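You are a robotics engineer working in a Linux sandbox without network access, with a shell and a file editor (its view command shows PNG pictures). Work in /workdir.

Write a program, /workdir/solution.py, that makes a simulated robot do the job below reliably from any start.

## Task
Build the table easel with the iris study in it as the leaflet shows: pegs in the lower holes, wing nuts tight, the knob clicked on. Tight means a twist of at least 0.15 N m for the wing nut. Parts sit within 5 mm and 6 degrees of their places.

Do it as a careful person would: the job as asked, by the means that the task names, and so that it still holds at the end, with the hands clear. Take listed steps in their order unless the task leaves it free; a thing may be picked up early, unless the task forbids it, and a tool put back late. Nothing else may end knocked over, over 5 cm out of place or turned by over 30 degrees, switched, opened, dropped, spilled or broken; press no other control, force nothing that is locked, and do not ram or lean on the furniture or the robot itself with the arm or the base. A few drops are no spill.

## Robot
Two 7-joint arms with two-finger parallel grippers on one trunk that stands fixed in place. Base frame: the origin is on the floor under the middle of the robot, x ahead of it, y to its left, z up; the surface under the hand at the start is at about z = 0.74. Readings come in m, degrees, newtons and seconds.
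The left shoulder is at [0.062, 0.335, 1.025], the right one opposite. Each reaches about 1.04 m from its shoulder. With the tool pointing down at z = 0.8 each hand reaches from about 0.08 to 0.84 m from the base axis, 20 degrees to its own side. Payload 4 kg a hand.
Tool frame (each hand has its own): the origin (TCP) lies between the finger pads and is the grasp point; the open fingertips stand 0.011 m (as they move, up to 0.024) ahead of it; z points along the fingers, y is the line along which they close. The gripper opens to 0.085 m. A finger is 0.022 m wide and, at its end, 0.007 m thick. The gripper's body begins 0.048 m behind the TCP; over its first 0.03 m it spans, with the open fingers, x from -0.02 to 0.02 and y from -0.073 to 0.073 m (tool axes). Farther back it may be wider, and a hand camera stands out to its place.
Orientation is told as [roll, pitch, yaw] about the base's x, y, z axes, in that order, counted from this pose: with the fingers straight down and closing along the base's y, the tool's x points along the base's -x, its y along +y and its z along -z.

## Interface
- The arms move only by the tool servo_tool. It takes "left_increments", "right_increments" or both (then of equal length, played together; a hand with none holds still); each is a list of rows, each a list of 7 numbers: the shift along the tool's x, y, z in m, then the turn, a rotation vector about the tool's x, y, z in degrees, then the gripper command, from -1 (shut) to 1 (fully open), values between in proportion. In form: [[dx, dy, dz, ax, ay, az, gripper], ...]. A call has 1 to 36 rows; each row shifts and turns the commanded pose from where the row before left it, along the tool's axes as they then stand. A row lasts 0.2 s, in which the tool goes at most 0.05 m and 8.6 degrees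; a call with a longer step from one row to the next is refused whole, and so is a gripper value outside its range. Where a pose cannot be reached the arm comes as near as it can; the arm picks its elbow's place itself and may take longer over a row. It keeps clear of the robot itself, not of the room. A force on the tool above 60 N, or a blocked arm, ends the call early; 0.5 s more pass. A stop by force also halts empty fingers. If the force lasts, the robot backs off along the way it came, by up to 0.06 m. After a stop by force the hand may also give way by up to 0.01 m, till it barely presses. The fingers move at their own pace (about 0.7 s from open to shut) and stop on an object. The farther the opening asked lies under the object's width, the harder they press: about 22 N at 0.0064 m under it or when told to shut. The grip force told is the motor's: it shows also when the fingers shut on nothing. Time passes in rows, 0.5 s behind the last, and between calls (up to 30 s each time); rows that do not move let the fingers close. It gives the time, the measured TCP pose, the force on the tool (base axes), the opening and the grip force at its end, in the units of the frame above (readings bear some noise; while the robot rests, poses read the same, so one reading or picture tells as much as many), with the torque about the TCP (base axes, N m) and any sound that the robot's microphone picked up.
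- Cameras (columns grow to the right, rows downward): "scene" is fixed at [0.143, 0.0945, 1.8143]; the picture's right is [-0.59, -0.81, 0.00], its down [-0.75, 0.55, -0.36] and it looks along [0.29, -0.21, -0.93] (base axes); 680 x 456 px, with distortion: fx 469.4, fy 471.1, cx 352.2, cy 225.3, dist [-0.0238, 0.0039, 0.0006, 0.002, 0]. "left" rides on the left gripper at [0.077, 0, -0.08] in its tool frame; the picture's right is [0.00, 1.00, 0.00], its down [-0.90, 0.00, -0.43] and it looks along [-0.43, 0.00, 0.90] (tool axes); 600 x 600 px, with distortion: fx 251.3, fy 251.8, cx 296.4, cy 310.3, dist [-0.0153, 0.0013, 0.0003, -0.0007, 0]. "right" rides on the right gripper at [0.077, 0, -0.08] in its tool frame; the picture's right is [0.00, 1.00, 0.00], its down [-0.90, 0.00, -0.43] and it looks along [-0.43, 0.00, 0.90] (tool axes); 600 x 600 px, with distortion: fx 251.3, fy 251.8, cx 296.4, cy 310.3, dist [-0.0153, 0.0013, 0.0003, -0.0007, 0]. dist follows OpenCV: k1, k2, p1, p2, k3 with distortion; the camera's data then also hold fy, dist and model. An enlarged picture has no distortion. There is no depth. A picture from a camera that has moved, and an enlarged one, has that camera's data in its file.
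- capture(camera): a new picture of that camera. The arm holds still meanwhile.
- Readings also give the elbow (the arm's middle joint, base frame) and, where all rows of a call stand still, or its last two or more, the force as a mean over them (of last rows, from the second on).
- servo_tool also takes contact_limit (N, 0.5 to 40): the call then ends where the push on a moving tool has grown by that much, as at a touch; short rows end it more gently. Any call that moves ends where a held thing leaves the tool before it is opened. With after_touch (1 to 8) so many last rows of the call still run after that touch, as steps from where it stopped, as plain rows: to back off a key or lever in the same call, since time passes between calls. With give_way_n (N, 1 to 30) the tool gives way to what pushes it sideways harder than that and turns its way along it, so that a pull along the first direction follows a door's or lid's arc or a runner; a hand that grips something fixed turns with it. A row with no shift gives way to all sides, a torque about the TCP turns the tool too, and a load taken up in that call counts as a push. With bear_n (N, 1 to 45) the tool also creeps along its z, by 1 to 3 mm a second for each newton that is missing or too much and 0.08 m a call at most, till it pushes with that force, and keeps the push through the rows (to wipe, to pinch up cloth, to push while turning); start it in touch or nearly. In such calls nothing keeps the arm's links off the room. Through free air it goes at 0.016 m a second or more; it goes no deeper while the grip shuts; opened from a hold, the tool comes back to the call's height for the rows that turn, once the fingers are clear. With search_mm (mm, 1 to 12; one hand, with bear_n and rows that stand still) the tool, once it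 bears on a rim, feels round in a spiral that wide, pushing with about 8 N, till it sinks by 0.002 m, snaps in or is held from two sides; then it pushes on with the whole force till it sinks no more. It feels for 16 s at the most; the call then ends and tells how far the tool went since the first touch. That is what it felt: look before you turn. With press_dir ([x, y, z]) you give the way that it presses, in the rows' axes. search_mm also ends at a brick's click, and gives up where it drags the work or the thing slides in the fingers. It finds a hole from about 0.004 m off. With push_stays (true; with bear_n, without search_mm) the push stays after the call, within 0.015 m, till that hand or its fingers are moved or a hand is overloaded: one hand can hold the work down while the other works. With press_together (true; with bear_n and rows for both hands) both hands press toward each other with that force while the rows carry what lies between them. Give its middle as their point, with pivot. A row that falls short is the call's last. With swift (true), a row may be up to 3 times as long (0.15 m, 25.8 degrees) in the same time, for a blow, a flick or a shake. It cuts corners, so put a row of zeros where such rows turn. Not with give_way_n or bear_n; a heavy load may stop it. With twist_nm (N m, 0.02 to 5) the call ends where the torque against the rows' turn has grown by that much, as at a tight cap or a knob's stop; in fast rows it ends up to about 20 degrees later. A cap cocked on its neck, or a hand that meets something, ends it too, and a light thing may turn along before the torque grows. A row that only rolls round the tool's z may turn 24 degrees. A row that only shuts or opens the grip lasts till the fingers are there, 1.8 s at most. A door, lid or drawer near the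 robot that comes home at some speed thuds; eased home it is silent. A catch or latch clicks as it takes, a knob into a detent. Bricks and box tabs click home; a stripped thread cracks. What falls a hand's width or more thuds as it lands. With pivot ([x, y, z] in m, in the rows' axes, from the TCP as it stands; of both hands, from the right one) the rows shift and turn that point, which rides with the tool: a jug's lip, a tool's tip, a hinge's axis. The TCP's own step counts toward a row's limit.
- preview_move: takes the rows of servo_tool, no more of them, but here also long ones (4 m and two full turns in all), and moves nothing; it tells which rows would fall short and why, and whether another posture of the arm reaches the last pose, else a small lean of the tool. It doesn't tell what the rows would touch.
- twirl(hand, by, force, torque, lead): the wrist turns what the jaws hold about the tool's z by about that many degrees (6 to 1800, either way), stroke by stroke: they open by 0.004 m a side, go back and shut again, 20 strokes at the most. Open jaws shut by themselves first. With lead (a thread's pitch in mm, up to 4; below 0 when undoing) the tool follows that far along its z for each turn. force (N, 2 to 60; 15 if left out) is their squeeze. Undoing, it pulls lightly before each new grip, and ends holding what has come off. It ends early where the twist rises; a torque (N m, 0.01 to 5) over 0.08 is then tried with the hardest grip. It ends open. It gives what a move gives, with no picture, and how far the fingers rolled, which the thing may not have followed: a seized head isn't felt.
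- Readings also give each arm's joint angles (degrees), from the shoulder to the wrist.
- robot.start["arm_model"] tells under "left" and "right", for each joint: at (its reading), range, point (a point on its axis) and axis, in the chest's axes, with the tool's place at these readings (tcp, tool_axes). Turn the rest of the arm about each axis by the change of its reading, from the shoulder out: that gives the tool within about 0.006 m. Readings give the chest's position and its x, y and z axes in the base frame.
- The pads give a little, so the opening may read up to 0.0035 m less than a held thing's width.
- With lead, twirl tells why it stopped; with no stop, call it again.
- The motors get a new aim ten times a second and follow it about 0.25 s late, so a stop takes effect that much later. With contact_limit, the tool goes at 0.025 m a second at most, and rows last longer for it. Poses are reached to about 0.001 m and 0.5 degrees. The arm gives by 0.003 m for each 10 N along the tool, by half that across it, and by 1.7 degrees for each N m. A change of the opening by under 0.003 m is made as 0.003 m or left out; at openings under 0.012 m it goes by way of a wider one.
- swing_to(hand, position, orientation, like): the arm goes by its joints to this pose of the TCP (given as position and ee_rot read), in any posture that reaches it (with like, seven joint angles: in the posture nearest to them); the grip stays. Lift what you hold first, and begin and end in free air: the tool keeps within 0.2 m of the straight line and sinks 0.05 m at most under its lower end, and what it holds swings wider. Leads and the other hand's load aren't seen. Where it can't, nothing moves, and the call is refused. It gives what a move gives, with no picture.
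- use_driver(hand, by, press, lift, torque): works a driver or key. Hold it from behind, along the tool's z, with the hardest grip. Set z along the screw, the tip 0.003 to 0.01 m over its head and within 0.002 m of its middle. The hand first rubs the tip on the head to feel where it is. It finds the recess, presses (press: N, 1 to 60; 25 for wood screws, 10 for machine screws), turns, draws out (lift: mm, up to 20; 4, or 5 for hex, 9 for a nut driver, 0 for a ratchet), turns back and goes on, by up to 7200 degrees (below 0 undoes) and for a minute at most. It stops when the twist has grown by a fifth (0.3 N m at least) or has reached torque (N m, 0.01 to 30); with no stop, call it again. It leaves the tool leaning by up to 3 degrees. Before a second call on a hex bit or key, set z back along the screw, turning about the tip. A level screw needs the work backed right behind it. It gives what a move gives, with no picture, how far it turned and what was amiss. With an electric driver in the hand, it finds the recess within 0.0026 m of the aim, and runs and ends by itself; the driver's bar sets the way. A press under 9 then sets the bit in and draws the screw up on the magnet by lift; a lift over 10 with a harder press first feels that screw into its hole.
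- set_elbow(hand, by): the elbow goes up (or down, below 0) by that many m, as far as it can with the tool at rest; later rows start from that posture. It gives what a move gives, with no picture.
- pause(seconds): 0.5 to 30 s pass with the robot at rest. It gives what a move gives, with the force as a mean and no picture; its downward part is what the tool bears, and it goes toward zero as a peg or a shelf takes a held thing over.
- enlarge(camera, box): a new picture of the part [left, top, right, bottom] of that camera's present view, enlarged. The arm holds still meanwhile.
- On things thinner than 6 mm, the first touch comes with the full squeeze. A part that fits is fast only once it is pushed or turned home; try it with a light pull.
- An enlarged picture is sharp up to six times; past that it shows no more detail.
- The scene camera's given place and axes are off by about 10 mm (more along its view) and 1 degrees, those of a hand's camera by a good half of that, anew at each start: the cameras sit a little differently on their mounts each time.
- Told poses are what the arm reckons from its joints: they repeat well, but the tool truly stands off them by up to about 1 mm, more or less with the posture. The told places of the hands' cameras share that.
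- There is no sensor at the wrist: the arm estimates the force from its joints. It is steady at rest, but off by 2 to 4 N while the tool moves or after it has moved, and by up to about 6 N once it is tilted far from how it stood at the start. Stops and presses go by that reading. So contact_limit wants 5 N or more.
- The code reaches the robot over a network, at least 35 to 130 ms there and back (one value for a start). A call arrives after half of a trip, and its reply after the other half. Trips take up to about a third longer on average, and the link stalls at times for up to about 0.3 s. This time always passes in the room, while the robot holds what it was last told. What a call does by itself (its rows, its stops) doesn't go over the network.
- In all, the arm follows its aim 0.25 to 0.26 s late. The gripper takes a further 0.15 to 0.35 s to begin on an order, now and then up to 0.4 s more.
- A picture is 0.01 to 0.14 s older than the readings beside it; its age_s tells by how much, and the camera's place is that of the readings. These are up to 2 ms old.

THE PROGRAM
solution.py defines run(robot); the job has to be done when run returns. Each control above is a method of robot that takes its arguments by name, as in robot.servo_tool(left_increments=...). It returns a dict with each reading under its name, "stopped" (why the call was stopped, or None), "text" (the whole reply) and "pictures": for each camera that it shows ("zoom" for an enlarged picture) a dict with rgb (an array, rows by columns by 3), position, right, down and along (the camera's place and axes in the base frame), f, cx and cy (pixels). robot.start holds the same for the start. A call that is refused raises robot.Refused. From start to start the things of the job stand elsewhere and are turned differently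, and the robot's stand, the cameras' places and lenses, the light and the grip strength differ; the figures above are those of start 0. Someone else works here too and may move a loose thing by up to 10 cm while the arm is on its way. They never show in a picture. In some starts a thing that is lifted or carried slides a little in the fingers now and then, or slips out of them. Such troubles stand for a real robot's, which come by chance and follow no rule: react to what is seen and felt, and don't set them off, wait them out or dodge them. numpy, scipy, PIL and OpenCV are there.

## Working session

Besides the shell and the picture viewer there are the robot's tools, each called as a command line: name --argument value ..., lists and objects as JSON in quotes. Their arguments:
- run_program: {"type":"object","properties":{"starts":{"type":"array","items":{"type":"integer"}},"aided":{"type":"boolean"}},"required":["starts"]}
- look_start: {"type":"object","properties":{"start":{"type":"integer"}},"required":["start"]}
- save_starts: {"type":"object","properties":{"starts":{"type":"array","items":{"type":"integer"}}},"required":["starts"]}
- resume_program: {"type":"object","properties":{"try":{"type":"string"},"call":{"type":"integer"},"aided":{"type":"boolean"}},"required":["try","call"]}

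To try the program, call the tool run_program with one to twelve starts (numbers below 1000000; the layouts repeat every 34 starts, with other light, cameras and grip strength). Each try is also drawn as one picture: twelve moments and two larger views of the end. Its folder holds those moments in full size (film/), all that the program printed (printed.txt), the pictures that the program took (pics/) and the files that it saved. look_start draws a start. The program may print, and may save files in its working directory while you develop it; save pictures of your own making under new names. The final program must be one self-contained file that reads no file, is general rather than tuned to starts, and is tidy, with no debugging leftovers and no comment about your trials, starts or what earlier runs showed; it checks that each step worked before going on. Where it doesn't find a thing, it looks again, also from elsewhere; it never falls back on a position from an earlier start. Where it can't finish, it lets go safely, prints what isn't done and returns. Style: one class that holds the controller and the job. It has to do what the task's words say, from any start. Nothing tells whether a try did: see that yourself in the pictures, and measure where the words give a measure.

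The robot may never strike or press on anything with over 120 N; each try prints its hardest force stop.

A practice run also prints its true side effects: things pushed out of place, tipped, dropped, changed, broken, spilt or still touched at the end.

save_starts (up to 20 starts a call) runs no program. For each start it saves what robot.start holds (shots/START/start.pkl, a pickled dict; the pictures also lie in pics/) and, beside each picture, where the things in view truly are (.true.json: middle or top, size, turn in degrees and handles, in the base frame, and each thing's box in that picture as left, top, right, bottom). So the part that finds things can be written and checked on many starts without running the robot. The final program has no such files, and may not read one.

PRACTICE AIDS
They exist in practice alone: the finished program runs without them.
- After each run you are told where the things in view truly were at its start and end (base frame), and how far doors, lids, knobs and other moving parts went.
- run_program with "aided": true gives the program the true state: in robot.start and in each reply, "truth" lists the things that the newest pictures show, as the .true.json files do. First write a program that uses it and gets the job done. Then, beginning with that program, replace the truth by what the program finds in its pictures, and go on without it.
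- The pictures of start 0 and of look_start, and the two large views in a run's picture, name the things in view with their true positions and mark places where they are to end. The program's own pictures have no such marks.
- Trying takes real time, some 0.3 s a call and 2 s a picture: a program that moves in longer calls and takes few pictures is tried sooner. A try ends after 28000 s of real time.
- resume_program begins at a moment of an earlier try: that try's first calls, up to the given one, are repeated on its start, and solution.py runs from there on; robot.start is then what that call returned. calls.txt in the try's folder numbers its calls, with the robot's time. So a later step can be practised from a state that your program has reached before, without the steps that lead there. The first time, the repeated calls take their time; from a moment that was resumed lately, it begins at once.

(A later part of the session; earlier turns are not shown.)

```bash
cd /workdir; cat src/s_handle.py
```

```text
    # ------------------------------------------------------------ taking parts and laying them down

    def pick(self, move):
        """Takes a part from the table and lifts it."""
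        hand, part, opening = move.hand, move.part, min(move.width + FINGER_ROOM, WIDE_OPEN)
        self.park(self.other(hand))
        hand.opening = min(hand.opening, opening)
        planned = part.pose @ move.tool
        self.travel(hand, moved(planned, LIFT * UP), move.pick)
        if not self.look_over(hand, part):
            raise Trouble(f'the {part.name} lies otherwise than it seemed')
        self.glance()
        part.shunned.append((hand, move.tool))
        tool = part.pose @ move.tool
        way = [moved(tool, height * UP) for height in (0.05, 0.03, 0.015, 0.0)]
        gap = clearance(placed(hand_boxes(move.width, FINGER_ROOM), way), self.obstacles(part)).min()
        if gap < -0.0007 or track(hand.arm, self.joints(hand), way) is None:
            raise Trouble(f'the {part.name} has to be taken in another way')
        hand.opening, hand.escape = opening, [way[1], hand.aim]
        self.run_through(hand, [hand.aim, *straight(hand.aim, way[0], 0.02), *straight(way[0], way[1], 0.007)])
        graze = GRAZE * is_by_wings(move)
        if self.push(hand, moved(tool, -graze * UP)) > 0.003 + graze:
            raise Trouble(f'the fingers met something on their way to the {part.name}')
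        if not self.grip(move, Record(pose=part.pose, grasp=move.tool, joints=move.pick)):
            self.lose(part)
            raise Trouble(f'the {part.name} did not come between the fingers')
        way = [moved(hand.aim, height * UP) for height in (0.004, 0.01, LOW_LIFT, 0.045, LIFT)]
        onward = self.low_way(move, way[2]) if part.sort.small and not move.step else []
        self.run_through(hand, way[:3] if onward else way)
        hand.escape = []
        self.run_through(hand, onward, OUT_OF_REACH)

    def low_way(self, move, start):
        """The poses that take the held part low over the table to its spot, if that way is free."""
        hand, end = move.hand, move.goal @ move.tool
        way = straight(start, moved(end, LOW_LIFT * UP), 0.02)
        path = track(hand.arm, self.joints(hand), [start, *way, end, moved(end, LIFT * UP)])
        if path is None or strain(hand.arm, path).max() > strain(hand.arm, np.array([move.pick, move.place])).max() + 3:
            return []
        fixed = np.concatenate([self.obstacles(move.part), self.arm_boxes(self.other(hand))])
        return way if self.is_free(hand, path[:-2], fixed, 0.008) else []

    def grip(self, move, origin):
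        """Shuts the fingers on a part, which may be laid back at its origin; tells whether it has come between them."""
        hand, opening = move.hand, move.hand.opening
        for asked in (move.width - 0.005, 0.0) if is_by_wings(move) else (0.0,):
            self.set_jaws(hand, asked)
            if not -0.0035 < self.reading(hand, 'opening') - move.width < 0.002:
                self.set_jaws(hand, opening)
                return False
        slip = inverse(self.tool(hand)) @ move.part.pose @ move.tool
        hand.hold = nudge((slip[0, 3], 0, slip[2, 3], 0, rotation_vector(slip[:3, :3])[1], 0)) @ inverse(move.tool)
        hand.load, hand.width, hand.origin = move.part, move.width, origin
        return True

    def hand_over(self, move):
        """Lets one hand pick a part up and hold it out, and the other take it."""
        giver, hand, part = move.giving.hand, move.hand, move.part
        self.pick(move.giving)
        self.travel(giver, move.giving.goal @ move.giving.tool, move.giving.place)
        if not self.check_hold(giver):
            raise Trouble(f'the {part.name} sits askew in the fingers')
        self.set_jaws(hand, move.width + 2 * FINGER_ROOM)
        self.travel(hand, part.pose @ move.tool @ shift(0, 0, -LIFT), move.pick)
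        view = self.picture(hand, apply(part.pose, corners(part.sort.form.bounds)), 20)
        self.refit([view], [part], shift(*self.centre(part)), (1.5, 1.5, 1.5, 0.7, 0.7, 0.7), [], 0.004)
        tool, hand.escape = part.pose @ move.tool, [hand.aim]
        gap = clearance(placed(hand_boxes(hand.opening), tool), placed(hand_boxes(giver.width), giver.aim)[0])[0]
        if (gap < 0.002 or self.push(hand, tool) > 0.003
                or not self.grip(move, Record(pose=move.goal, grasp=move.tool, joints=move.place))):
            raise Trouble(f'the {part.name} cannot be handed over')
        hand.escape = []
        self.let_go(giver, -LIFT * giver.aim[:3, 2])

    def fit_hold(self, hand, views):
        """Finds how a part sits in the fingers, where it may have slid or tipped; the first view is that hand's own."""
        part, view = hand.load, views[0]
        part.pose = held = view.tool @ hand.hold
        pace = min(np.ptp(part.sort.form.bounds, axis=1).max() / 8, 0.008)
        tip = 13 if part.name == 'nut' else 7 if part.sort.small else 4
        starts = [shift(*way * pace) for way in np.array([(1, 0, 0), (-1, 0, 0), (0, 0, 1), (0, 0, -1)])]
        starts += [turn('y', side * tip * times) for times in (1, 2, 0.25, 0.5)[:2 * len(views)] for side in (-1, 1)]
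        pads = view.tool @ shift(0, 0, fingertip(hand.width) - 0.008)
        roll = 8 if part.name == 'nut' and hand.width > 0.02 else 0.4
        for _ in range(3):
            pivot = frame(pads[:3, :3], self.centre(part)) if part.sort.small else pads
            result = self.refit(views, [part], pivot, (3, 0.4, 3, roll, 4, roll), starts, 0.6 * pace)
            if result.count <= 8 or result.share > (0.55 if part.sort.small else 0.72):
                break
            starts = [shift(x * pace, 0, z * pace) @ turn('y', angle * 2 * tip) for x, z, angle in self.random.normal(size=(20, 3))]
        if result.count > 8 and result.share < 0.45:
            part.pose = held
            return False
        part.pose = unrolled(part.pose, held) if part.name == 'nut' else part.pose
        hand.hold = inverse(view.tool) @ part.pose
        return True

    def check_hold(self, hand, around=np.zeros((0, 3))):
        """Measures anew how a part sits in the fingers; returns the view if it can be made out."""
        points = apply(self.tool(hand) @ hand.hold, corners(hand.load.sort.form.bounds))
        view = self.picture(hand, np.vstack([points, around]), 20)
        return view if self.fit_hold(hand, [view]) else None

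    def let_go(self, hand, way_out):
        part, hand.load = hand.load, None
        part.pose, hand.escape = self.tool(hand) @ hand.hold, [moved(hand.aim, way_out)]
        self.set_jaws(hand, hand.width + FINGER_ROOM)
        self.run_through(hand, [moved(hand.aim, way_out * share) for share in (0.06, 0.15, 0.3, 0.5, 0.75, 1)])
        hand.escape = []

    def lay(self, hand, goal, grasp, joints, lean=np.eye(4)):
        """Sets the held part down on the table, where it rights itself from its lean."""
        part = hand.load
        distance, angle = apart(hand.aim, moved(goal @ grasp, LOW_LIFT * UP))
        if distance > 0.005 or angle > 3:
            self.bring(hand, moved(goal @ grasp, LIFT * UP), joints)
        tool = goal @ inverse(hand.hold) if self.check_hold(hand) else goal @ grasp
        if apart(tool, goal @ grasp)[1] > 15 or track(hand.arm, self.joints(hand), straight(hand.aim, tool)) is None:
            tool = goal @ grasp
        spare = min(lowest(placed(hand_boxes(hand.width), tool))[0] - FLOOR_ROOM,
                    lowest(placed(part.sort.form.hull, tool @ hand.hold))[0] + 0.001) - self.height
        tool, hand.escape = moved(tool, -min(spare, 0.001) * UP), [hand.aim]
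        above = moved(tool, np.clip(hand.aim[2, 3] - tool[2, 3], 0.02, 0.05) * UP)
        self.run_through(hand, straight(hand.aim, above) + straight(above, moved(tool, 0.02 * UP), 0.015))
        self.push(hand, tool)
        self.let_go(hand, LIFT * UP)
        drift = self.centre(part) - apply(goal, part.sort.form.middle)
        part.pose, part.layings = moved(goal @ inverse(lean), drift * (1, 1, 0)), part.layings + 1
        self.look_over(hand, part)

    def shove(self, move):
        """Pushes a part along the table; afterwards it has to be found anew."""
        hand, part, (above, start, end) = move.hand, move.part, move.way
        self.bring(hand, above, move.pick)
        planned = self.centre(part)
        self.look_over(hand, part)
        self.set_jaws(hand, 0.0)
        start, hand.escape = moved(start, self.centre(part) - planned), [above]
        part.shoves += 1
        if self.push(hand, start) > 0.003:
            raise Trouble(f'the fingers met something on their way to the {part.name}')
        self.push(hand, end)
        back = moved(hand.aim, 0.01 * unit((start - end)[:3, 3]))
        way = [back, moved(back, 0.03 * UP), moved(start, 0.03 * UP), above]
        hand.escape = way[1:]
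        self.run_through(hand, [back] + [pose for a, b in zip(way, way[1:]) for pose in straight(a, b, 0.02)])
        part.pose, hand.escape = move.goal, []
        self.set_jaws(hand, WIDE_OPEN)
        self.lose(part)

    # ------------------------------------------------------------ seating a part

    def level(self):
        """Draws the measured easel toward its true form, standing flat on the table."""
        flat = shift(*self.site[:2, 3], self.height) @ turn('z', heading(self.site[:3, 0]))
        for part, step in zip(self.built(), LEAFLET):
            local = inverse(self.site) @ part.pose
            part.pose = flat @ (local if part.name == 'nut' else between(step.seat, local, 0.5))
        self.site, self.cover = flat, None

    def target(self, step):
        """The easel's frame as the parts that take a step's part tell it."""
        frames = [self.parts[number].pose @ inverse(LEAFLET[number].seat) for number, _ in step.mates]
        if len(frames) == 1:
            return frames[0]
        points = [apply(each, point) for each, (_, point) in zip(frames, step.mates)]
        return shift(*np.mean(points, 0)) @ turn('z', heading(points[1] - points[0])) @ shift(*-step.mouth)

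    def before_seat(self, move, offset):
        """The tool's pose with the held part at an offset from its seat."""
        return self.target(move.step) @ shift(*offset) @ move.step.seat @ move.turn @ inverse(move.hand.hold)

    def entries(self, step):
        """Points round the places where a step's part enters the easel."""
        return np.concatenate([apply(self.site, point + corners(block(60, 60, 60))) for _, point in step.mates])

    def easel_groups(self):
        return [(self.built(), self.site, PLAY['sole'])] + [
            ([part], part.pose @ shift(0, 0, 0.02 * (part.name in ('upright', 'mast'))), PLAY[part.name])
            for part in self.built()[1:]]

    def side_views(self, move):
        """A view of a part's way into its seat from the other hand, if that keeps watch."""
        points = apply(self.site, move.step.mouth + corners(block(170, 60, 260)))
        return [self.picture(move.watch, points, 0)] if move.watch else []

    def measure(self, move, unrest=0.15, shove=0.0):
        """Measures the held part and the easel together, adding to what the last pictures told.

        Meanwhile the parts may have used that share of their play, and the easel may have been shoved so far.
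        """
        hand, part = move.hand, move.part
        points = apply(self.tool(hand) @ hand.hold, corners(part.sort.form.bounds))
        tall = np.ptp(points[:, 2]) > 0.1
        view = self.picture(hand, np.vstack([self.entries(move.step), points[:0] if tall else points]))
        part.pose, views = view.tool @ hand.hold, [view, *self.side_views(move)]
        if shove:
            lever = np.sign(move.step.seat[0, 3]) * 0.185
            starts = [turn('z', np.degrees(way / lever)) for way in np.linspace(shove, 0, 3, endpoint=False)]
            self.refit([view], self.built(), self.site @ shift(-0.62 * lever), (1, 1, 0, 0, 0, 0.4), starts, 0.002)
        if move.watch:
            for each, eye in self.adjust(views, self.easel_groups(), 0.005).eyes:
                each.pose = eye
            self.fit_hold(hand, [*views, self.picture(hand, points, 20)])
        groups = [([part], view.tool, (1.5, 0.4, 1.5, 0.4, 2, 0.4))] + self.easel_groups()
        if self.cover is not None:
            groups = [(members, pivot, np.multiply(spread, unrest if k else 0.4))
                      for k, (members, pivot, spread) in enumerate(groups)]
        result = self.adjust(views, groups, 0.003, self.cover)
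        count, share = result.seen[id(part)]
        if count > (60 if tall else 25) and share < (0.45 if part.sort.small else 0.68) and not move.watch:
            if not self.fit_hold(hand, views):
                raise Trouble(f'the {part.name} sits askew in the fingers')
            result = self.adjust(views, groups, 0.003, self.cover)
        self.accept(result)
        self.cover, hand.hold = result.cover, inverse(view.tool) @ part.pose
        return result

    def post_watch(self, move):
        """Brings the other hand to where its camera shows how the held part leans in the fingers; None if it can't."""
        hand, watch, point = move.hand, self.other(move.hand), apply(self.site, move.step.mouth)
        seated = self.before_seat(move, (0, 0, 0))
        path = track(hand.arm, self.joints(hand), straight(hand.aim, seated) + straight(seated, moved(seated, move.exit)))
        if path is None:
            return None
        swept = np.concatenate([self.arm_boxes(hand, joints) for joints in path])
        fixed = np.concatenate([self.obstacles(), swept])

        def drawback(tools):
            eyes = (tools @ watch.camera)[:, :3, 3]
            facing = np.abs(unit(eyes - point) @ hand.aim[:3, 1])
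            lines = np.array([[shift(*dot) for dot in np.linspace(point, eye, 8)] for eye in eyes])
            dots = placed(np.zeros((1, 3, 2)), lines).reshape(len(eyes), -1, 5, 3)
            seen = clearance(dots, self.arm_boxes(hand)) > 0.015
            return np.where(seen & (facing > 0.45), 8 * (1 - facing), np.inf)

        spots = [self.viewpoint([watch], point, far, (40, 55, 70, 85), fixed, drawback) for far in (0.22, 0.29, 0.37)]
        for spot in sorted(filter(None, spots), key=lambda spot: spot.cost):
            try:
                self.travel(watch, spot.pose, spot.joints)
            except Trouble as trouble:
                print(f'A look is left out: {trouble}.')
                continue
            self.set_jaws(watch, WIDE_OPEN)
            if clearance(self.arm_boxes(watch)[None], swept)[0] > 0.01:
                return watch
        self.park(watch)
        return None

    def across(self, step):
        """The two directions across a part's way into its seat, and the direction out of it."""
        out = self.site[:3, :3] @ unit(step.leads[0])
        return np.array([self.site[:3, 0], np.cross(out, self.site[:3, 0])]), out

    def insight(self, move, tool):
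        """For each part that takes the held one, how much a picture from this pose would tell of its place."""
< truncated lines 258-410 >
...end])] * 2)
            end = over.argmax()
        raise Trouble('the ledge does not go over the uprights')

    def lined_up(self, move, mouth, height):
        """The tool's pose with the mast's end so high over a slot's mouth, and the mast in line with the rail's slot."""
        rail = self.parts[RAIL].pose
        up = unit(rail[:3, 3] - mouth) if mouth[2] < rail[2, 3] else UP
        side = unit(np.cross(up, rail[:3, 0]))
        mast = frame(np.column_stack([np.cross(side, up), side, up]), mouth + height * up)
        return mast @ move.turn @ inverse(move.hand.hold)

    def sink(self, move):
        """Lowers the mast through the slots of the rail, the ledge and the sole, one after the other."""
        hand, sides = move.hand, self.across(move.step)[0]
        hand.escape = [self.before_seat(move, lead) for lead in move.step.leads]
        for number, depth in ((RAIL, 0.008), (LEDGE, 0.008), (0, 0.021)):
            part, belief = self.parts[number], self.first_belief(move)

            def mouth(offset=(0, 0)):
                return apply(part.pose, (0, 0, part.sort.form.bounds[2, 1])) + offset @ sides

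            if number != RAIL:
                self.push(hand, self.lined_up(move, mouth(), 0.008))
            self.measure(move, 0.7)
            for _ in range(10):
                offset = self.best_offset(belief)
                self.run_through(hand, [self.lined_up(move, mouth(offset), height * MM) for height in (8, 8, 5, 3)])
                self.push(hand, self.lined_up(move, mouth(offset), -depth))
                place = move.part.pose[:3, 3] - mouth()
                self.measure(move, 0.7)
                if move.part.pose[2, 3] < mouth()[2] - depth + 0.004:
                    break
                belief *= (1 - 0.8 * self.would_fit(sides @ place).prod(2)) * (1 - 0.35 * self.would_fit(offset).prod(2))
                self.run_through(hand, [moved(hand.aim, 0.005 * UP)])
                self.measure(move, 0.7)
            else:
                raise Trouble(f'the mast does not go through the {part.name}')

    def insert(self, move):
        """Brings the held part into its seat; where it catches, tries the likeliest place beside."""
        hand, step = move.hand, move.step
        sides, out = self.across(step)
        belief = self.first_belief(move)
        self.measure(move)
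        if step.name == 'ledge':
            self.thread(move)
        for attempt in range(5 if step.name == 'peg' else 9):
            offset = self.best_offset(belief)
            aim = moved(self.before_seat(move, (0, 0, 0)), offset @ sides + out * (self.off_seat(move) @ out))
            hand.escape = [self.before_seat(move, lead) for lead in step.leads]
            for stirs in [(5, 5, 2, -1), (5, 5, 2, -1), (3, 3)][bool(attempt):] if step.name != 'ledge' else ():
                self.run_through(hand, [moved(aim, out * more * MM) for more in stirs])
            caught = self.drive(move, offset @ sides)
            if caught is None:
                return
            for fits, weight in ((self.would_fit(sides @ caught), 0.8), (self.would_fit(offset), 0.35)):
                if step.name != 'foot':
                    belief *= 1 - weight * fits.prod(2)
                elif caught @ out > NOTCH_CATCH:
                    belief *= 1 - weight * fits[..., 0]
                else:
                    belief *= 1 - weight * (1 - fits[..., 0] * (1 - fits[..., 1]))
        raise Trouble(f'the {move.part.name} does not go into its seat')

    def enter(self, part):
        """Counts a part as built in."""
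        number = self.number(part)
        self.parts[number], self.parts[self.done] = self.parts[self.done], part
        seat = self.site @ LEAFLET[self.done].seat
        if part.name != 'nut':
            part.pose = min(part.pose @ part.sort.alike, key=lambda pose: apart(pose, seat)[1])
        if part.name not in ('nut', 'peg'):
            part.pose = moved(part.pose, (seat[2, 3] - part.pose[2, 3]) * UP)
        self.done += 1
        if self.done in PEG_CHECKS:
            for peg in self.parts[PEGS]:
                peg.fast = False

    def strike_off(self, part):
        """Takes the part that was last built in for lost."""
        self.lose(part)
        self.done -= 1

    def seat(self, move):
        hand, part = move.hand, move.part
        self.approach(move)
        (self.sink if part.name == 'mast' else self.insert)(move)
        self.let_go(hand, move.exit)
        self.enter(part)
        view = self.picture(hand, apply(part.pose, corners(part.sort.form.bounds + (-0.03, 0.03))))
        if not self.is_seated([view, *self.side_views(move)]):
            raise Trouble(f'the {part.name} is not seen in its seat')

    def is_seated(self, views):
        """Measures the easel in the views; tells whether nothing speaks against its last part being in its seat."""
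        part, step = self.built()[-1], LEAFLET[self.done - 1]
        for least in (0.4, 0.65):
            result = self.adjust(views, self.easel_groups(), 0.003)
            count, share = result.seen[id(part)]
            if share > least if count >= 12 else least < 0.5:
                self.accept(result)
                if np.linalg.norm((part.pose - self.site @ step.seat)[:2, 3]) < 0.005:
                    return True
            if part.name != 'nut':
                part.pose = self.site @ step.seat
        return False

    # ------------------------------------------------------------ making fast

    def see_from_above(self, hand, part):
        """Measures the easel and a part on its top; returns the part's height in the easel."""
        view = self.picture(hand, apply(part.pose, corners(block(70, 70, (-20, 30)))))
        self.find_easel(view, part.pose[:3, 3])
        for heights, angles in (((0,), (-30, -15, 15, 30)), ((-3, 0, 3), range(0, 180, 15))):
            starts = [shift(z=z * MM) @ turn('z', angle) for z in heights for angle in (angles if part.name == 'nut' else (0,))]
            share = self.refit([view], [part], part.pose, (0.7, 0.7, 1.5, 0, 0, 8), starts, 0.002).share
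            if share > 0.45:
                break
        if share < 0.33:
            self.strike_off(part)
            raise Trouble(f'the {part.name} is not seen in its seat')
        return (inverse(self.site) @ part.pose)[2, 3]

    def tighten(self, nut):
        """Turns a wing nut down with the pads as paddles, half a turn a stroke, till the twist is well over what is asked."""
        def spot():
            return np.array([*nut.pose[:2, 3], self.site[2, 3] + PADDLE_HEIGHT])

        def centred():
            """The pose straight over the nut, with the tool's heading as it is."""
            return shift(*spot()) @ turn('z', heading(-hand.aim[:3, 0])) @ frame(FINGERS_DOWN) @ shift(0, 0, -fingertip(0.01))

        wings = heading(nut.pose[:3, 0])
        stand = self.from_above(spot(), (wings, wings + 180), self.obstacles(nut), CLEAR_OF_WINGS, (-140, 45))
        if stand is None:
            raise Trouble('the nut is out of reach from above')
        hand = stand.hand
        self.bring(hand, moved(stand.pose, 0.025 * UP), stand.joints)
        self.set_jaws(hand, CLEAR_OF_WINGS)
        self.see_from_above(hand, nut)
        hand.escape = [hand.aim]
        self.run_through(hand, [moved(centred(), 0.018 * UP)])
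        if self.push(hand, centred()) > 0.003:
            raise Trouble('the fingers met something beside the nut')
        self.set_jaws(hand, PADDLE_OPENING)
        strokes, wary, squeeze, turned = 0, 0, 0.0, max(90 + self.joints(hand)[6] * hand.arm.signs[6], 0)
        for _ in range(120):
            if turned > (230 if wary else 170):
                strokes, turned = strokes + 1, turned - 180
                nut.pose = (shift(*nut.pose[:2, 3], max(nut.pose[2, 3] - 0.0005, self.site[2, 3] + TIGHT_HEIGHT))
                            @ turn('z', heading(hand.aim[:3, 0]) + 32))
                back = [(0, CLEAR_OF_WINGS)] + [(-22.5, CLEAR_OF_WINGS)] * 8
                if strokes % 4 == 1:
                    self.twist(hand, back)
                    self.see_from_above(hand, nut)
                    self.run_through(hand, [moved(centred(), 0.003 * UP), centred()])
                    back = []
                self.twist(hand, back + [(0, PADDLE_OPENING)])
            if self.reading(hand, 'opening') > 0.028:
                turned += self.twist(hand, [(0, CLEAR_OF_WINGS)] + [(23, CLEAR_OF_WINGS)] * 3 + [(0, PADDLE_OPENING)])[0]
                continue
            if wary:
                angle, stopped = self.twist(hand, [(5, PADDLE_OPENING), (0, PADDLE_OPENING)])
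            else:
                rows = int((180 - turned) / 20.5) + 1
                angle, stopped = self.twist(hand, [((180 - turned) / rows, PADDLE_OPENING)] * rows, twist_nm=0.25)
            squeeze, turned = self.reading(hand, 'gripper_force'), turned + angle
            if squeeze > TIGHT_SQUEEZE or strokes > 20:
                break
            if stopped:
                self.follow(hand, [centred()])
            wary = 4 if stopped or squeeze > 1.6 else max(wary - 1, 0)
        nut.pose = shift(*nut.pose[:2, 3], self.site[2, 3] + TIGHT_HEIGHT) @ turn('z', heading(hand.aim[:3, 0]) + 38)
        self.set_jaws(hand, CLEAR_OF_WINGS)
        self.run_through(hand, straight(hand.aim, moved(hand.aim, 0.03 * UP), 0.01))
        hand.escape = []
        if self.see_from_above(hand, nut) > TIGHT_HEIGHT + 0.002 or squeeze <= TIGHT_SQUEEZE:
            raise Trouble('the nut is not tight yet')
        nut.fast = True

    def peg_pusher(self, number, dip, around):
        """The best hand, opening, posture and way (in the easel's frame) for one fingertip to reach a peg's end."""
        end = apply(LEAFLET[number].seat, (0, -0.0035, 0.02))
        turns = np.array([turn('z', 90 + yaw) @ turn('y', 90 + pitch) @ turn('z', roll) for yaw, pitch, roll
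                          in itertools.product(range(-75, 76, 15), range(5, 46, 10), range(0, 360, 30))])
        near = np.concatenate([placed(KINDS[step.name].form.body, step.seat @ shift(z=-0.002 * (step.name == 'ledge')))[0]
                               for step in LEAFLET if step is not LEAFLET[number]])
        best = Record(cost=np.inf)
        for opening in (0.0, 0.036, 0.06, WIDE_OPEN):
            boxes, tools = hand_boxes(opening), turns.copy()
            pad = corners(boxes[0]) @ tools[:, :3, :3].swapaxes(1, 2)
            foremost = pad[..., 1:2] > pad[..., 1:2].max(1, keepdims=True) - 0.0005
            tools[:, :3, 3] = end - (pad * foremost).sum(1) / foremost.sum(1)
            ways = np.array([shift(*offset) @ tools for offset in np.array([(0, -55, 10), (0, -15, -dip), PEG_PAST]) * MM])
            gap = np.full(len(tools), 0.005)
            for k in (2, 1, 0):
                gap = np.min([gap, clearance(placed(boxes, ways[k]), near, 0.005), lowest(placed(boxes, ways[k])) - 0.005,
                              clearance(placed(boxes, self.site @ ways[k]), around) - 0.005], 0)
                ways, gap = ways[:, gap > 0.001], gap[gap > 0.001]
            for hand in self.hands if len(gap) else ():
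                first, last = (postures(hand.arm, self.site @ ways[k]) for k in (0, -1))
                cost = np.max([strain(hand.arm, q) + 99 * ~(np.abs(q - first).max(2) < 45) for q in (first, last)], 0)
                cost += np.abs(np.nan_to_num(first) - self.joints(hand)).max(2) / 200 + (0.006 / gap)[:, None]
                for i, k in zip(*np.unravel_index(np.argsort(cost, None)[:40], cost.shape)):
                    links = link_boxes(hand.arm, np.nan_to_num([first[i, k], last[i, k]]))[:, 1:]
                    if (cost[i, k] < min(best.cost, 50) and clearance(links, around).min() > 0.02
                            and lowest(links).min() > self.height + 0.02):
                        best = Record(cost=cost[i, k], hand=hand, opening=opening, way=ways[:, i], joints=first[i, k])
        return best if np.isfinite(best.cost) else None

    def push_home(self, peg):
        """Pushes a peg back that has crept out under the ledge; once it is home, the easel gives way."""
        others = np.concatenate([*self.fixtures.values()] + [hull_at(part.sort, part.pose) for part in self.loose()])
        stand = first_of(self.peg_pusher(self.number(peg), dip, others) for dip in PEG_DIPS)
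        if stand is None:
            print('A peg is out of reach under the ledge and is left as it was put in.')
            peg.fast = True
            return
        hand, seat = stand.hand, LEAFLET[self.number(peg)].seat
        hand.opening = stand.opening
        self.bring(hand, self.site @ stand.way[0], stand.joints)
        around = apply(self.site @ shift(*seat[:3, 3]), corners(block(120, 100, 120)))
        self.find_easel(self.picture(hand, around), self.site[:3, 3])
        way = self.site @ stand.way
        hand.escape = [way[1], way[0]]
        self.run_through(hand, straight(hand.aim, way[0], 0.01) + straight(way[0], way[1], 0.01))
        self.go(hand, way[2], 0.003, contact_limit=2 * TOUCH)
        pushed = self.tool(hand)
        self.run_through(hand, straight(hand.aim, way[1], 0.005) + straight(way[1], way[0], 0.02))
        hand.escape = []
        self.find_easel(self.picture(hand, around), apply(self.site, (-0.6 * seat[0, 3], 0, 0)))
        short = (stand.way[2] - inverse(self.site) @ pushed)[1, 3] - PEG_PAST[1] * MM
        if short > 0.002:
            for each in self.parts[PEGS]:
                each.fast = False
            raise Trouble('the peg is not home')
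        peg.fast = True

    def click_on(self, knob):
        """Presses the knob down with the shut fingertips till it clicks."""
        def spot():
            return apply(knob.pose, (0, 0, knob.sort.form.bounds[2, 1]))

        stand = self.from_above(spot(), range(0, 360, 15), self.obstacles(knob), 0.0)
        if stand is None:
            raise Trouble('the knob is out of reach from above')
        hand, planned = stand.hand, spot()
        self.bring(hand, moved(stand.pose, 0.025 * UP), stand.joints)
        self.see_from_above(hand, knob)
        self.set_jaws(hand, 0.0)
        pose, hand.escape = moved(stand.pose, spot() - planned), [hand.aim]
        self.run_through(hand, [moved(pose, height * UP) for height in (0.02, 0.012, 0.005)])
        self.push(hand, moved(pose, -0.002 * UP))
        for _ in range(14):
            if self.clicked or self.reading(hand, 'force')[2] > 32:
                break
            self.run_through(hand, [moved(hand.aim, -0.0015 * UP)] * 3)
        pressed = self.reading(hand, 'force')[2] > 32
        self.run_through(hand, straight(hand.aim, hand.escape[0], 0.01))
        hand.escape = []
        self.set_jaws(hand, CLEAR_OF_WINGS)
        self.see_from_above(hand, knob)
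        if not self.clicked and not pressed:
            raise Trouble('the knob has not clicked')
        knob.fast = True
```

```bash
cd /workdir; sed -n 256,412p src/s_handle.py
```

```text
    def insight(self, move, tool):
        """For each part that takes the held one, how much a picture from this pose would tell of its place."""
        hand, step = move.hand, move.step
        view = Record(**{**vars(hand.lens), 'pose': tool @ hand.camera @ hand.mount,
                         'blockers': [(hand_boxes(hand.width)[:9], tool, 0.0),
                                      (move.part.sort.form.solids, tool @ hand.hold, -0.001)]})
        tables = []
        for number, point in step.mates:
            mate = self.parts[number]
            others = [(part.sort.form.solids, part.pose, -0.0004) for part in self.built() if part is not mate]
            samples = edge_samples(view, mate.sort.form, mate.pose, others, 3)
            points = apply(mate.pose, samples.points)
            near = np.linalg.norm(points - apply(self.site, point), axis=1) < 0.045
            rows = np.array([((project(view, points + MM * side) - samples.uv) * samples.normal).sum(1)[near]
                             for side in self.across(step)[0]])
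            tables.append(rows @ rows.T)
        return np.array(tables)

    def peek(self, move):
        """Where the held part hides the places it has to enter, looks at them from beside."""
        hand, step = move.hand, move.step
        known = self.insight(move, hand.aim)

        def doubt(tables):
            return (1 / (1 + np.linalg.eigvalsh(tables))).sum()

        if np.linalg.eigvalsh(known).min() > 6:
            return
        outer = self.before_seat(move, step.leads[-1])
        self.run_through(hand, straight(hand.aim, outer, 0.015))
        fixed = np.concatenate([self.obstacles(move.part), self.arm_boxes(self.other(hand))])
        choices = []
        for x, y in itertools.product((-0.14, -0.07, 0, 0.07, 0.14), (-0.06, 0, 0.06)):
            pose = moved(outer, self.site[:3, :3] @ (x, y, 0))
            way = straight(outer, pose, 0.01)
            path = track(hand.arm, self.joints(hand), way[3::4] + way[-1:])
            boxes = np.concatenate([placed(hand_boxes(hand.width), way), placed(move.part.sort.form.hull, way @ hand.hold)], 1)
            if path is not None and path[:, 3].min() > 15 and clearance(boxes, fixed).min() > 0.01:
                choices.append((pose, self.insight(move, pose)))
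        for _ in range(2):
            pose, tables = min(choices, key=lambda choice: doubt(known + choice[1]), default=(outer, 0))
            if np.linalg.eigvalsh(known).min() > 6 or doubt(known + tables) > 0.7 * doubt(known):
                break
            self.run_through(hand, straight(hand.aim, outer, 0.03) + straight(outer, pose, 0.03))
            hand.escape, known = [outer], known + tables
            self.measure(move)
        self.run_through(hand, straight(hand.aim, self.before_seat(move, step.leads[-1]), 0.03))

    def approach(self, move):
        """Brings the held part before its seat, and measures both."""
        hand, step = move.hand, move.step
        lead = self.site[:3, :3] @ step.leads[-1]
        self.travel(hand, moved(move.goal @ move.tool, lead), move.place)
        self.level()
        view = self.check_hold(hand, self.entries(step))
        if view is None:
            raise Trouble(f'the {move.part.name} sits askew in the fingers')
        if step.name == 'mast' and pinned(view, move.part.pose) < -0.5:
            origin = hand.origin
            flip = inverse(origin.pose) @ flipped(move.part.sort, origin.pose)
            hand.hold, origin.pose, origin.grasp = hand.hold @ flip, origin.pose @ flip, flip @ origin.grasp
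            raise Trouble('the mast is upside down')
        self.find_easel(view, self.site[:3, 3])
        self.level()
        way = [self.before_seat(move, offset) for offset in (*step.leads[::-1], (0, 0, 0))]
        if (clearance(placed(hand_boxes(hand.width), way), self.obstacles(move.part)).min() < -0.002
                or track(hand.arm, self.joints(hand), straight(hand.aim, way[1]) + straight(*way[1:])) is None):
            raise Trouble(f'the {move.part.name} cannot be seated as it sits in the fingers')
        hand.escape = [way[0]]
        self.run_through(hand, straight(hand.aim, way[0], 0.01))
        move.watch = self.post_watch(move) if step.name in ('mast', 'study') else None
        if not move.watch:
            self.run_through(hand, straight(way[0], way[1], 0.01))
        self.measure(move)
        if not move.watch:
            self.peek(move)
        self.run_through(hand, straight(hand.aim, self.before_seat(move, step.leads[0]), 0.01))

    def off_entries(self, move):
        """How far the held part is from its seat, at each of the places where it enters."""
        entries = apply(self.target(move.step), [point for _, point in move.step.mates])
        return entries - apply(self.before_seat(move, (0, 0, 0)) @ inverse(self.tool(move.hand)), entries)

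    def off_seat(self, move):
        """How far the held part is from its seat, where it has the longest way to go."""
        return max(self.off_entries(move), key=self.across(move.step)[1].dot)

    def drive(self, move, offset):
        """Pushes the held part gently along its way, so far off its middle; returns where it caught, if it did.

        A peg that catches shoves the light easel along unfelt. So it goes in by stages, with a look after each.
        """
        hand, peg, out = move.hand, move.step.name == 'peg', self.across(move.step)[1]
        for stage in (0.012, 0.006, -0.0005) if peg else (-0.002,):
            self.push(hand, moved(self.before_seat(move, (0, 0, 0)), offset + stage * out))
            off = self.off_seat(move)
            if off @ out < max(stage, 0) + move.step.slack:
                self.measure(move, 0.7, 0.006 * peg)
                if self.off_seat(move) @ out < max(stage, 0) + move.step.slack + 0.001 * (not peg):
                    continue
                off += out * ((self.off_seat(move) - off) @ out)
            back = np.linalg.norm(move.step.leads[0]) - self.off_seat(move) @ out if peg else 0.005
            self.run_through(hand, straight(hand.aim, moved(hand.aim, back * out), 0.005))
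            self.measure(move, 0.7, -0.006 * peg)
            return off
        return None

    def first_belief(self, move):
        """For each of the OFFSETS, how likely it is that the seat lies so far off where it was measured."""
        eye = (move.hand.aim @ move.hand.camera)[:3, 3]
        sight = self.across(move.step)[0] @ unit(apply(self.site, move.step.mates[0][1]) - eye)
        doubt = 0.00087 ** 2 * (np.eye(2) + 2 * np.outer(sight, sight))
        return (1 + (OFFSETS @ np.linalg.inv(doubt) * OFFSETS).sum(2)) ** -2.5

    @staticmethod
    def best_offset(belief):
        chance = ndimage.gaussian_filter(ndimage.uniform_filter(belief, 11), 2.5)
        return OFFSETS.reshape(-1, 2)[chance.argmax()]

    @staticmethod
    def would_fit(place):
        """For each of the OFFSETS of the seat and both directions, whether a part at this place would fit in."""
        return 1 / (1 + np.exp((np.abs(OFFSETS - place) - 0.0005) / 0.0001))

    def slanted(self, move, end, offset, heights):
        """The tool's pose with the ledge's two holes so high over the uprights' tops, and that of one end at an offset."""
        step = move.step
        holes = [apply(self.parts[number].pose @ inverse(LEAFLET[number].seat), point) + height * MM * UP
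                 for (number, point), height in zip(step.mates, heights)]
        holes[end] += offset
        along = unit(holes[1] - holes[0])
        side = unit(np.cross(UP, along))
        ledge = frame(np.column_stack([along, side, np.cross(along, side)]), holes[end] - along * step.mates[end][1][0])
        return ledge @ inverse(move.hand.hold)

    def thread(self, move):
        """Brings the ledge over the uprights one end after the other, for they may stand too far apart or too close."""
        hand, step, sides = move.hand, move.step, self.across(move.step)[0]
        beliefs, end = [self.first_belief(move) for _ in step.mates], 0
        hand.escape = [self.before_seat(move, lead) for lead in step.leads]
        for _ in range(16):
            offset = self.best_offset(beliefs[end])
            ready, goal = (self.slanted(move, end, offset @ sides, heights) for heights in LEDGE_SLANTS[end:end + 2])
            stirs = (0, 1, 0, 1, 0) if end else (5, 2, -1, 5, 2, -1, 3)
            self.run_through(hand, [moved(ready, more * MM * UP) for more in stirs])
            self.push(hand, goal)
            place = offset + sides @ (self.tool(hand) - goal)[:3, 3]
            self.measure(move, 0.7)
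            over = self.off_entries(move)[:, 2] > step.mates[0][1][2] - step.seat[2, 3] - 0.002
            if not over.any():
                self.push(hand, self.slanted(move, 0, np.zeros(3), (-18, -18)))
                return
            if over.argmax() == end:
                beliefs[end] *= (1 - 0.8 * self.would_fit(place).prod(2)) * (1 - 0.35 * self.would_fit(offset).prod(2))
                self.run_through(hand, [self.slanted(move, end, offset @ sides, LEDGE_SLANTS[end])] * 2)
            end = over.argmax()
        raise Trouble('the ledge does not go over the uprights')
```

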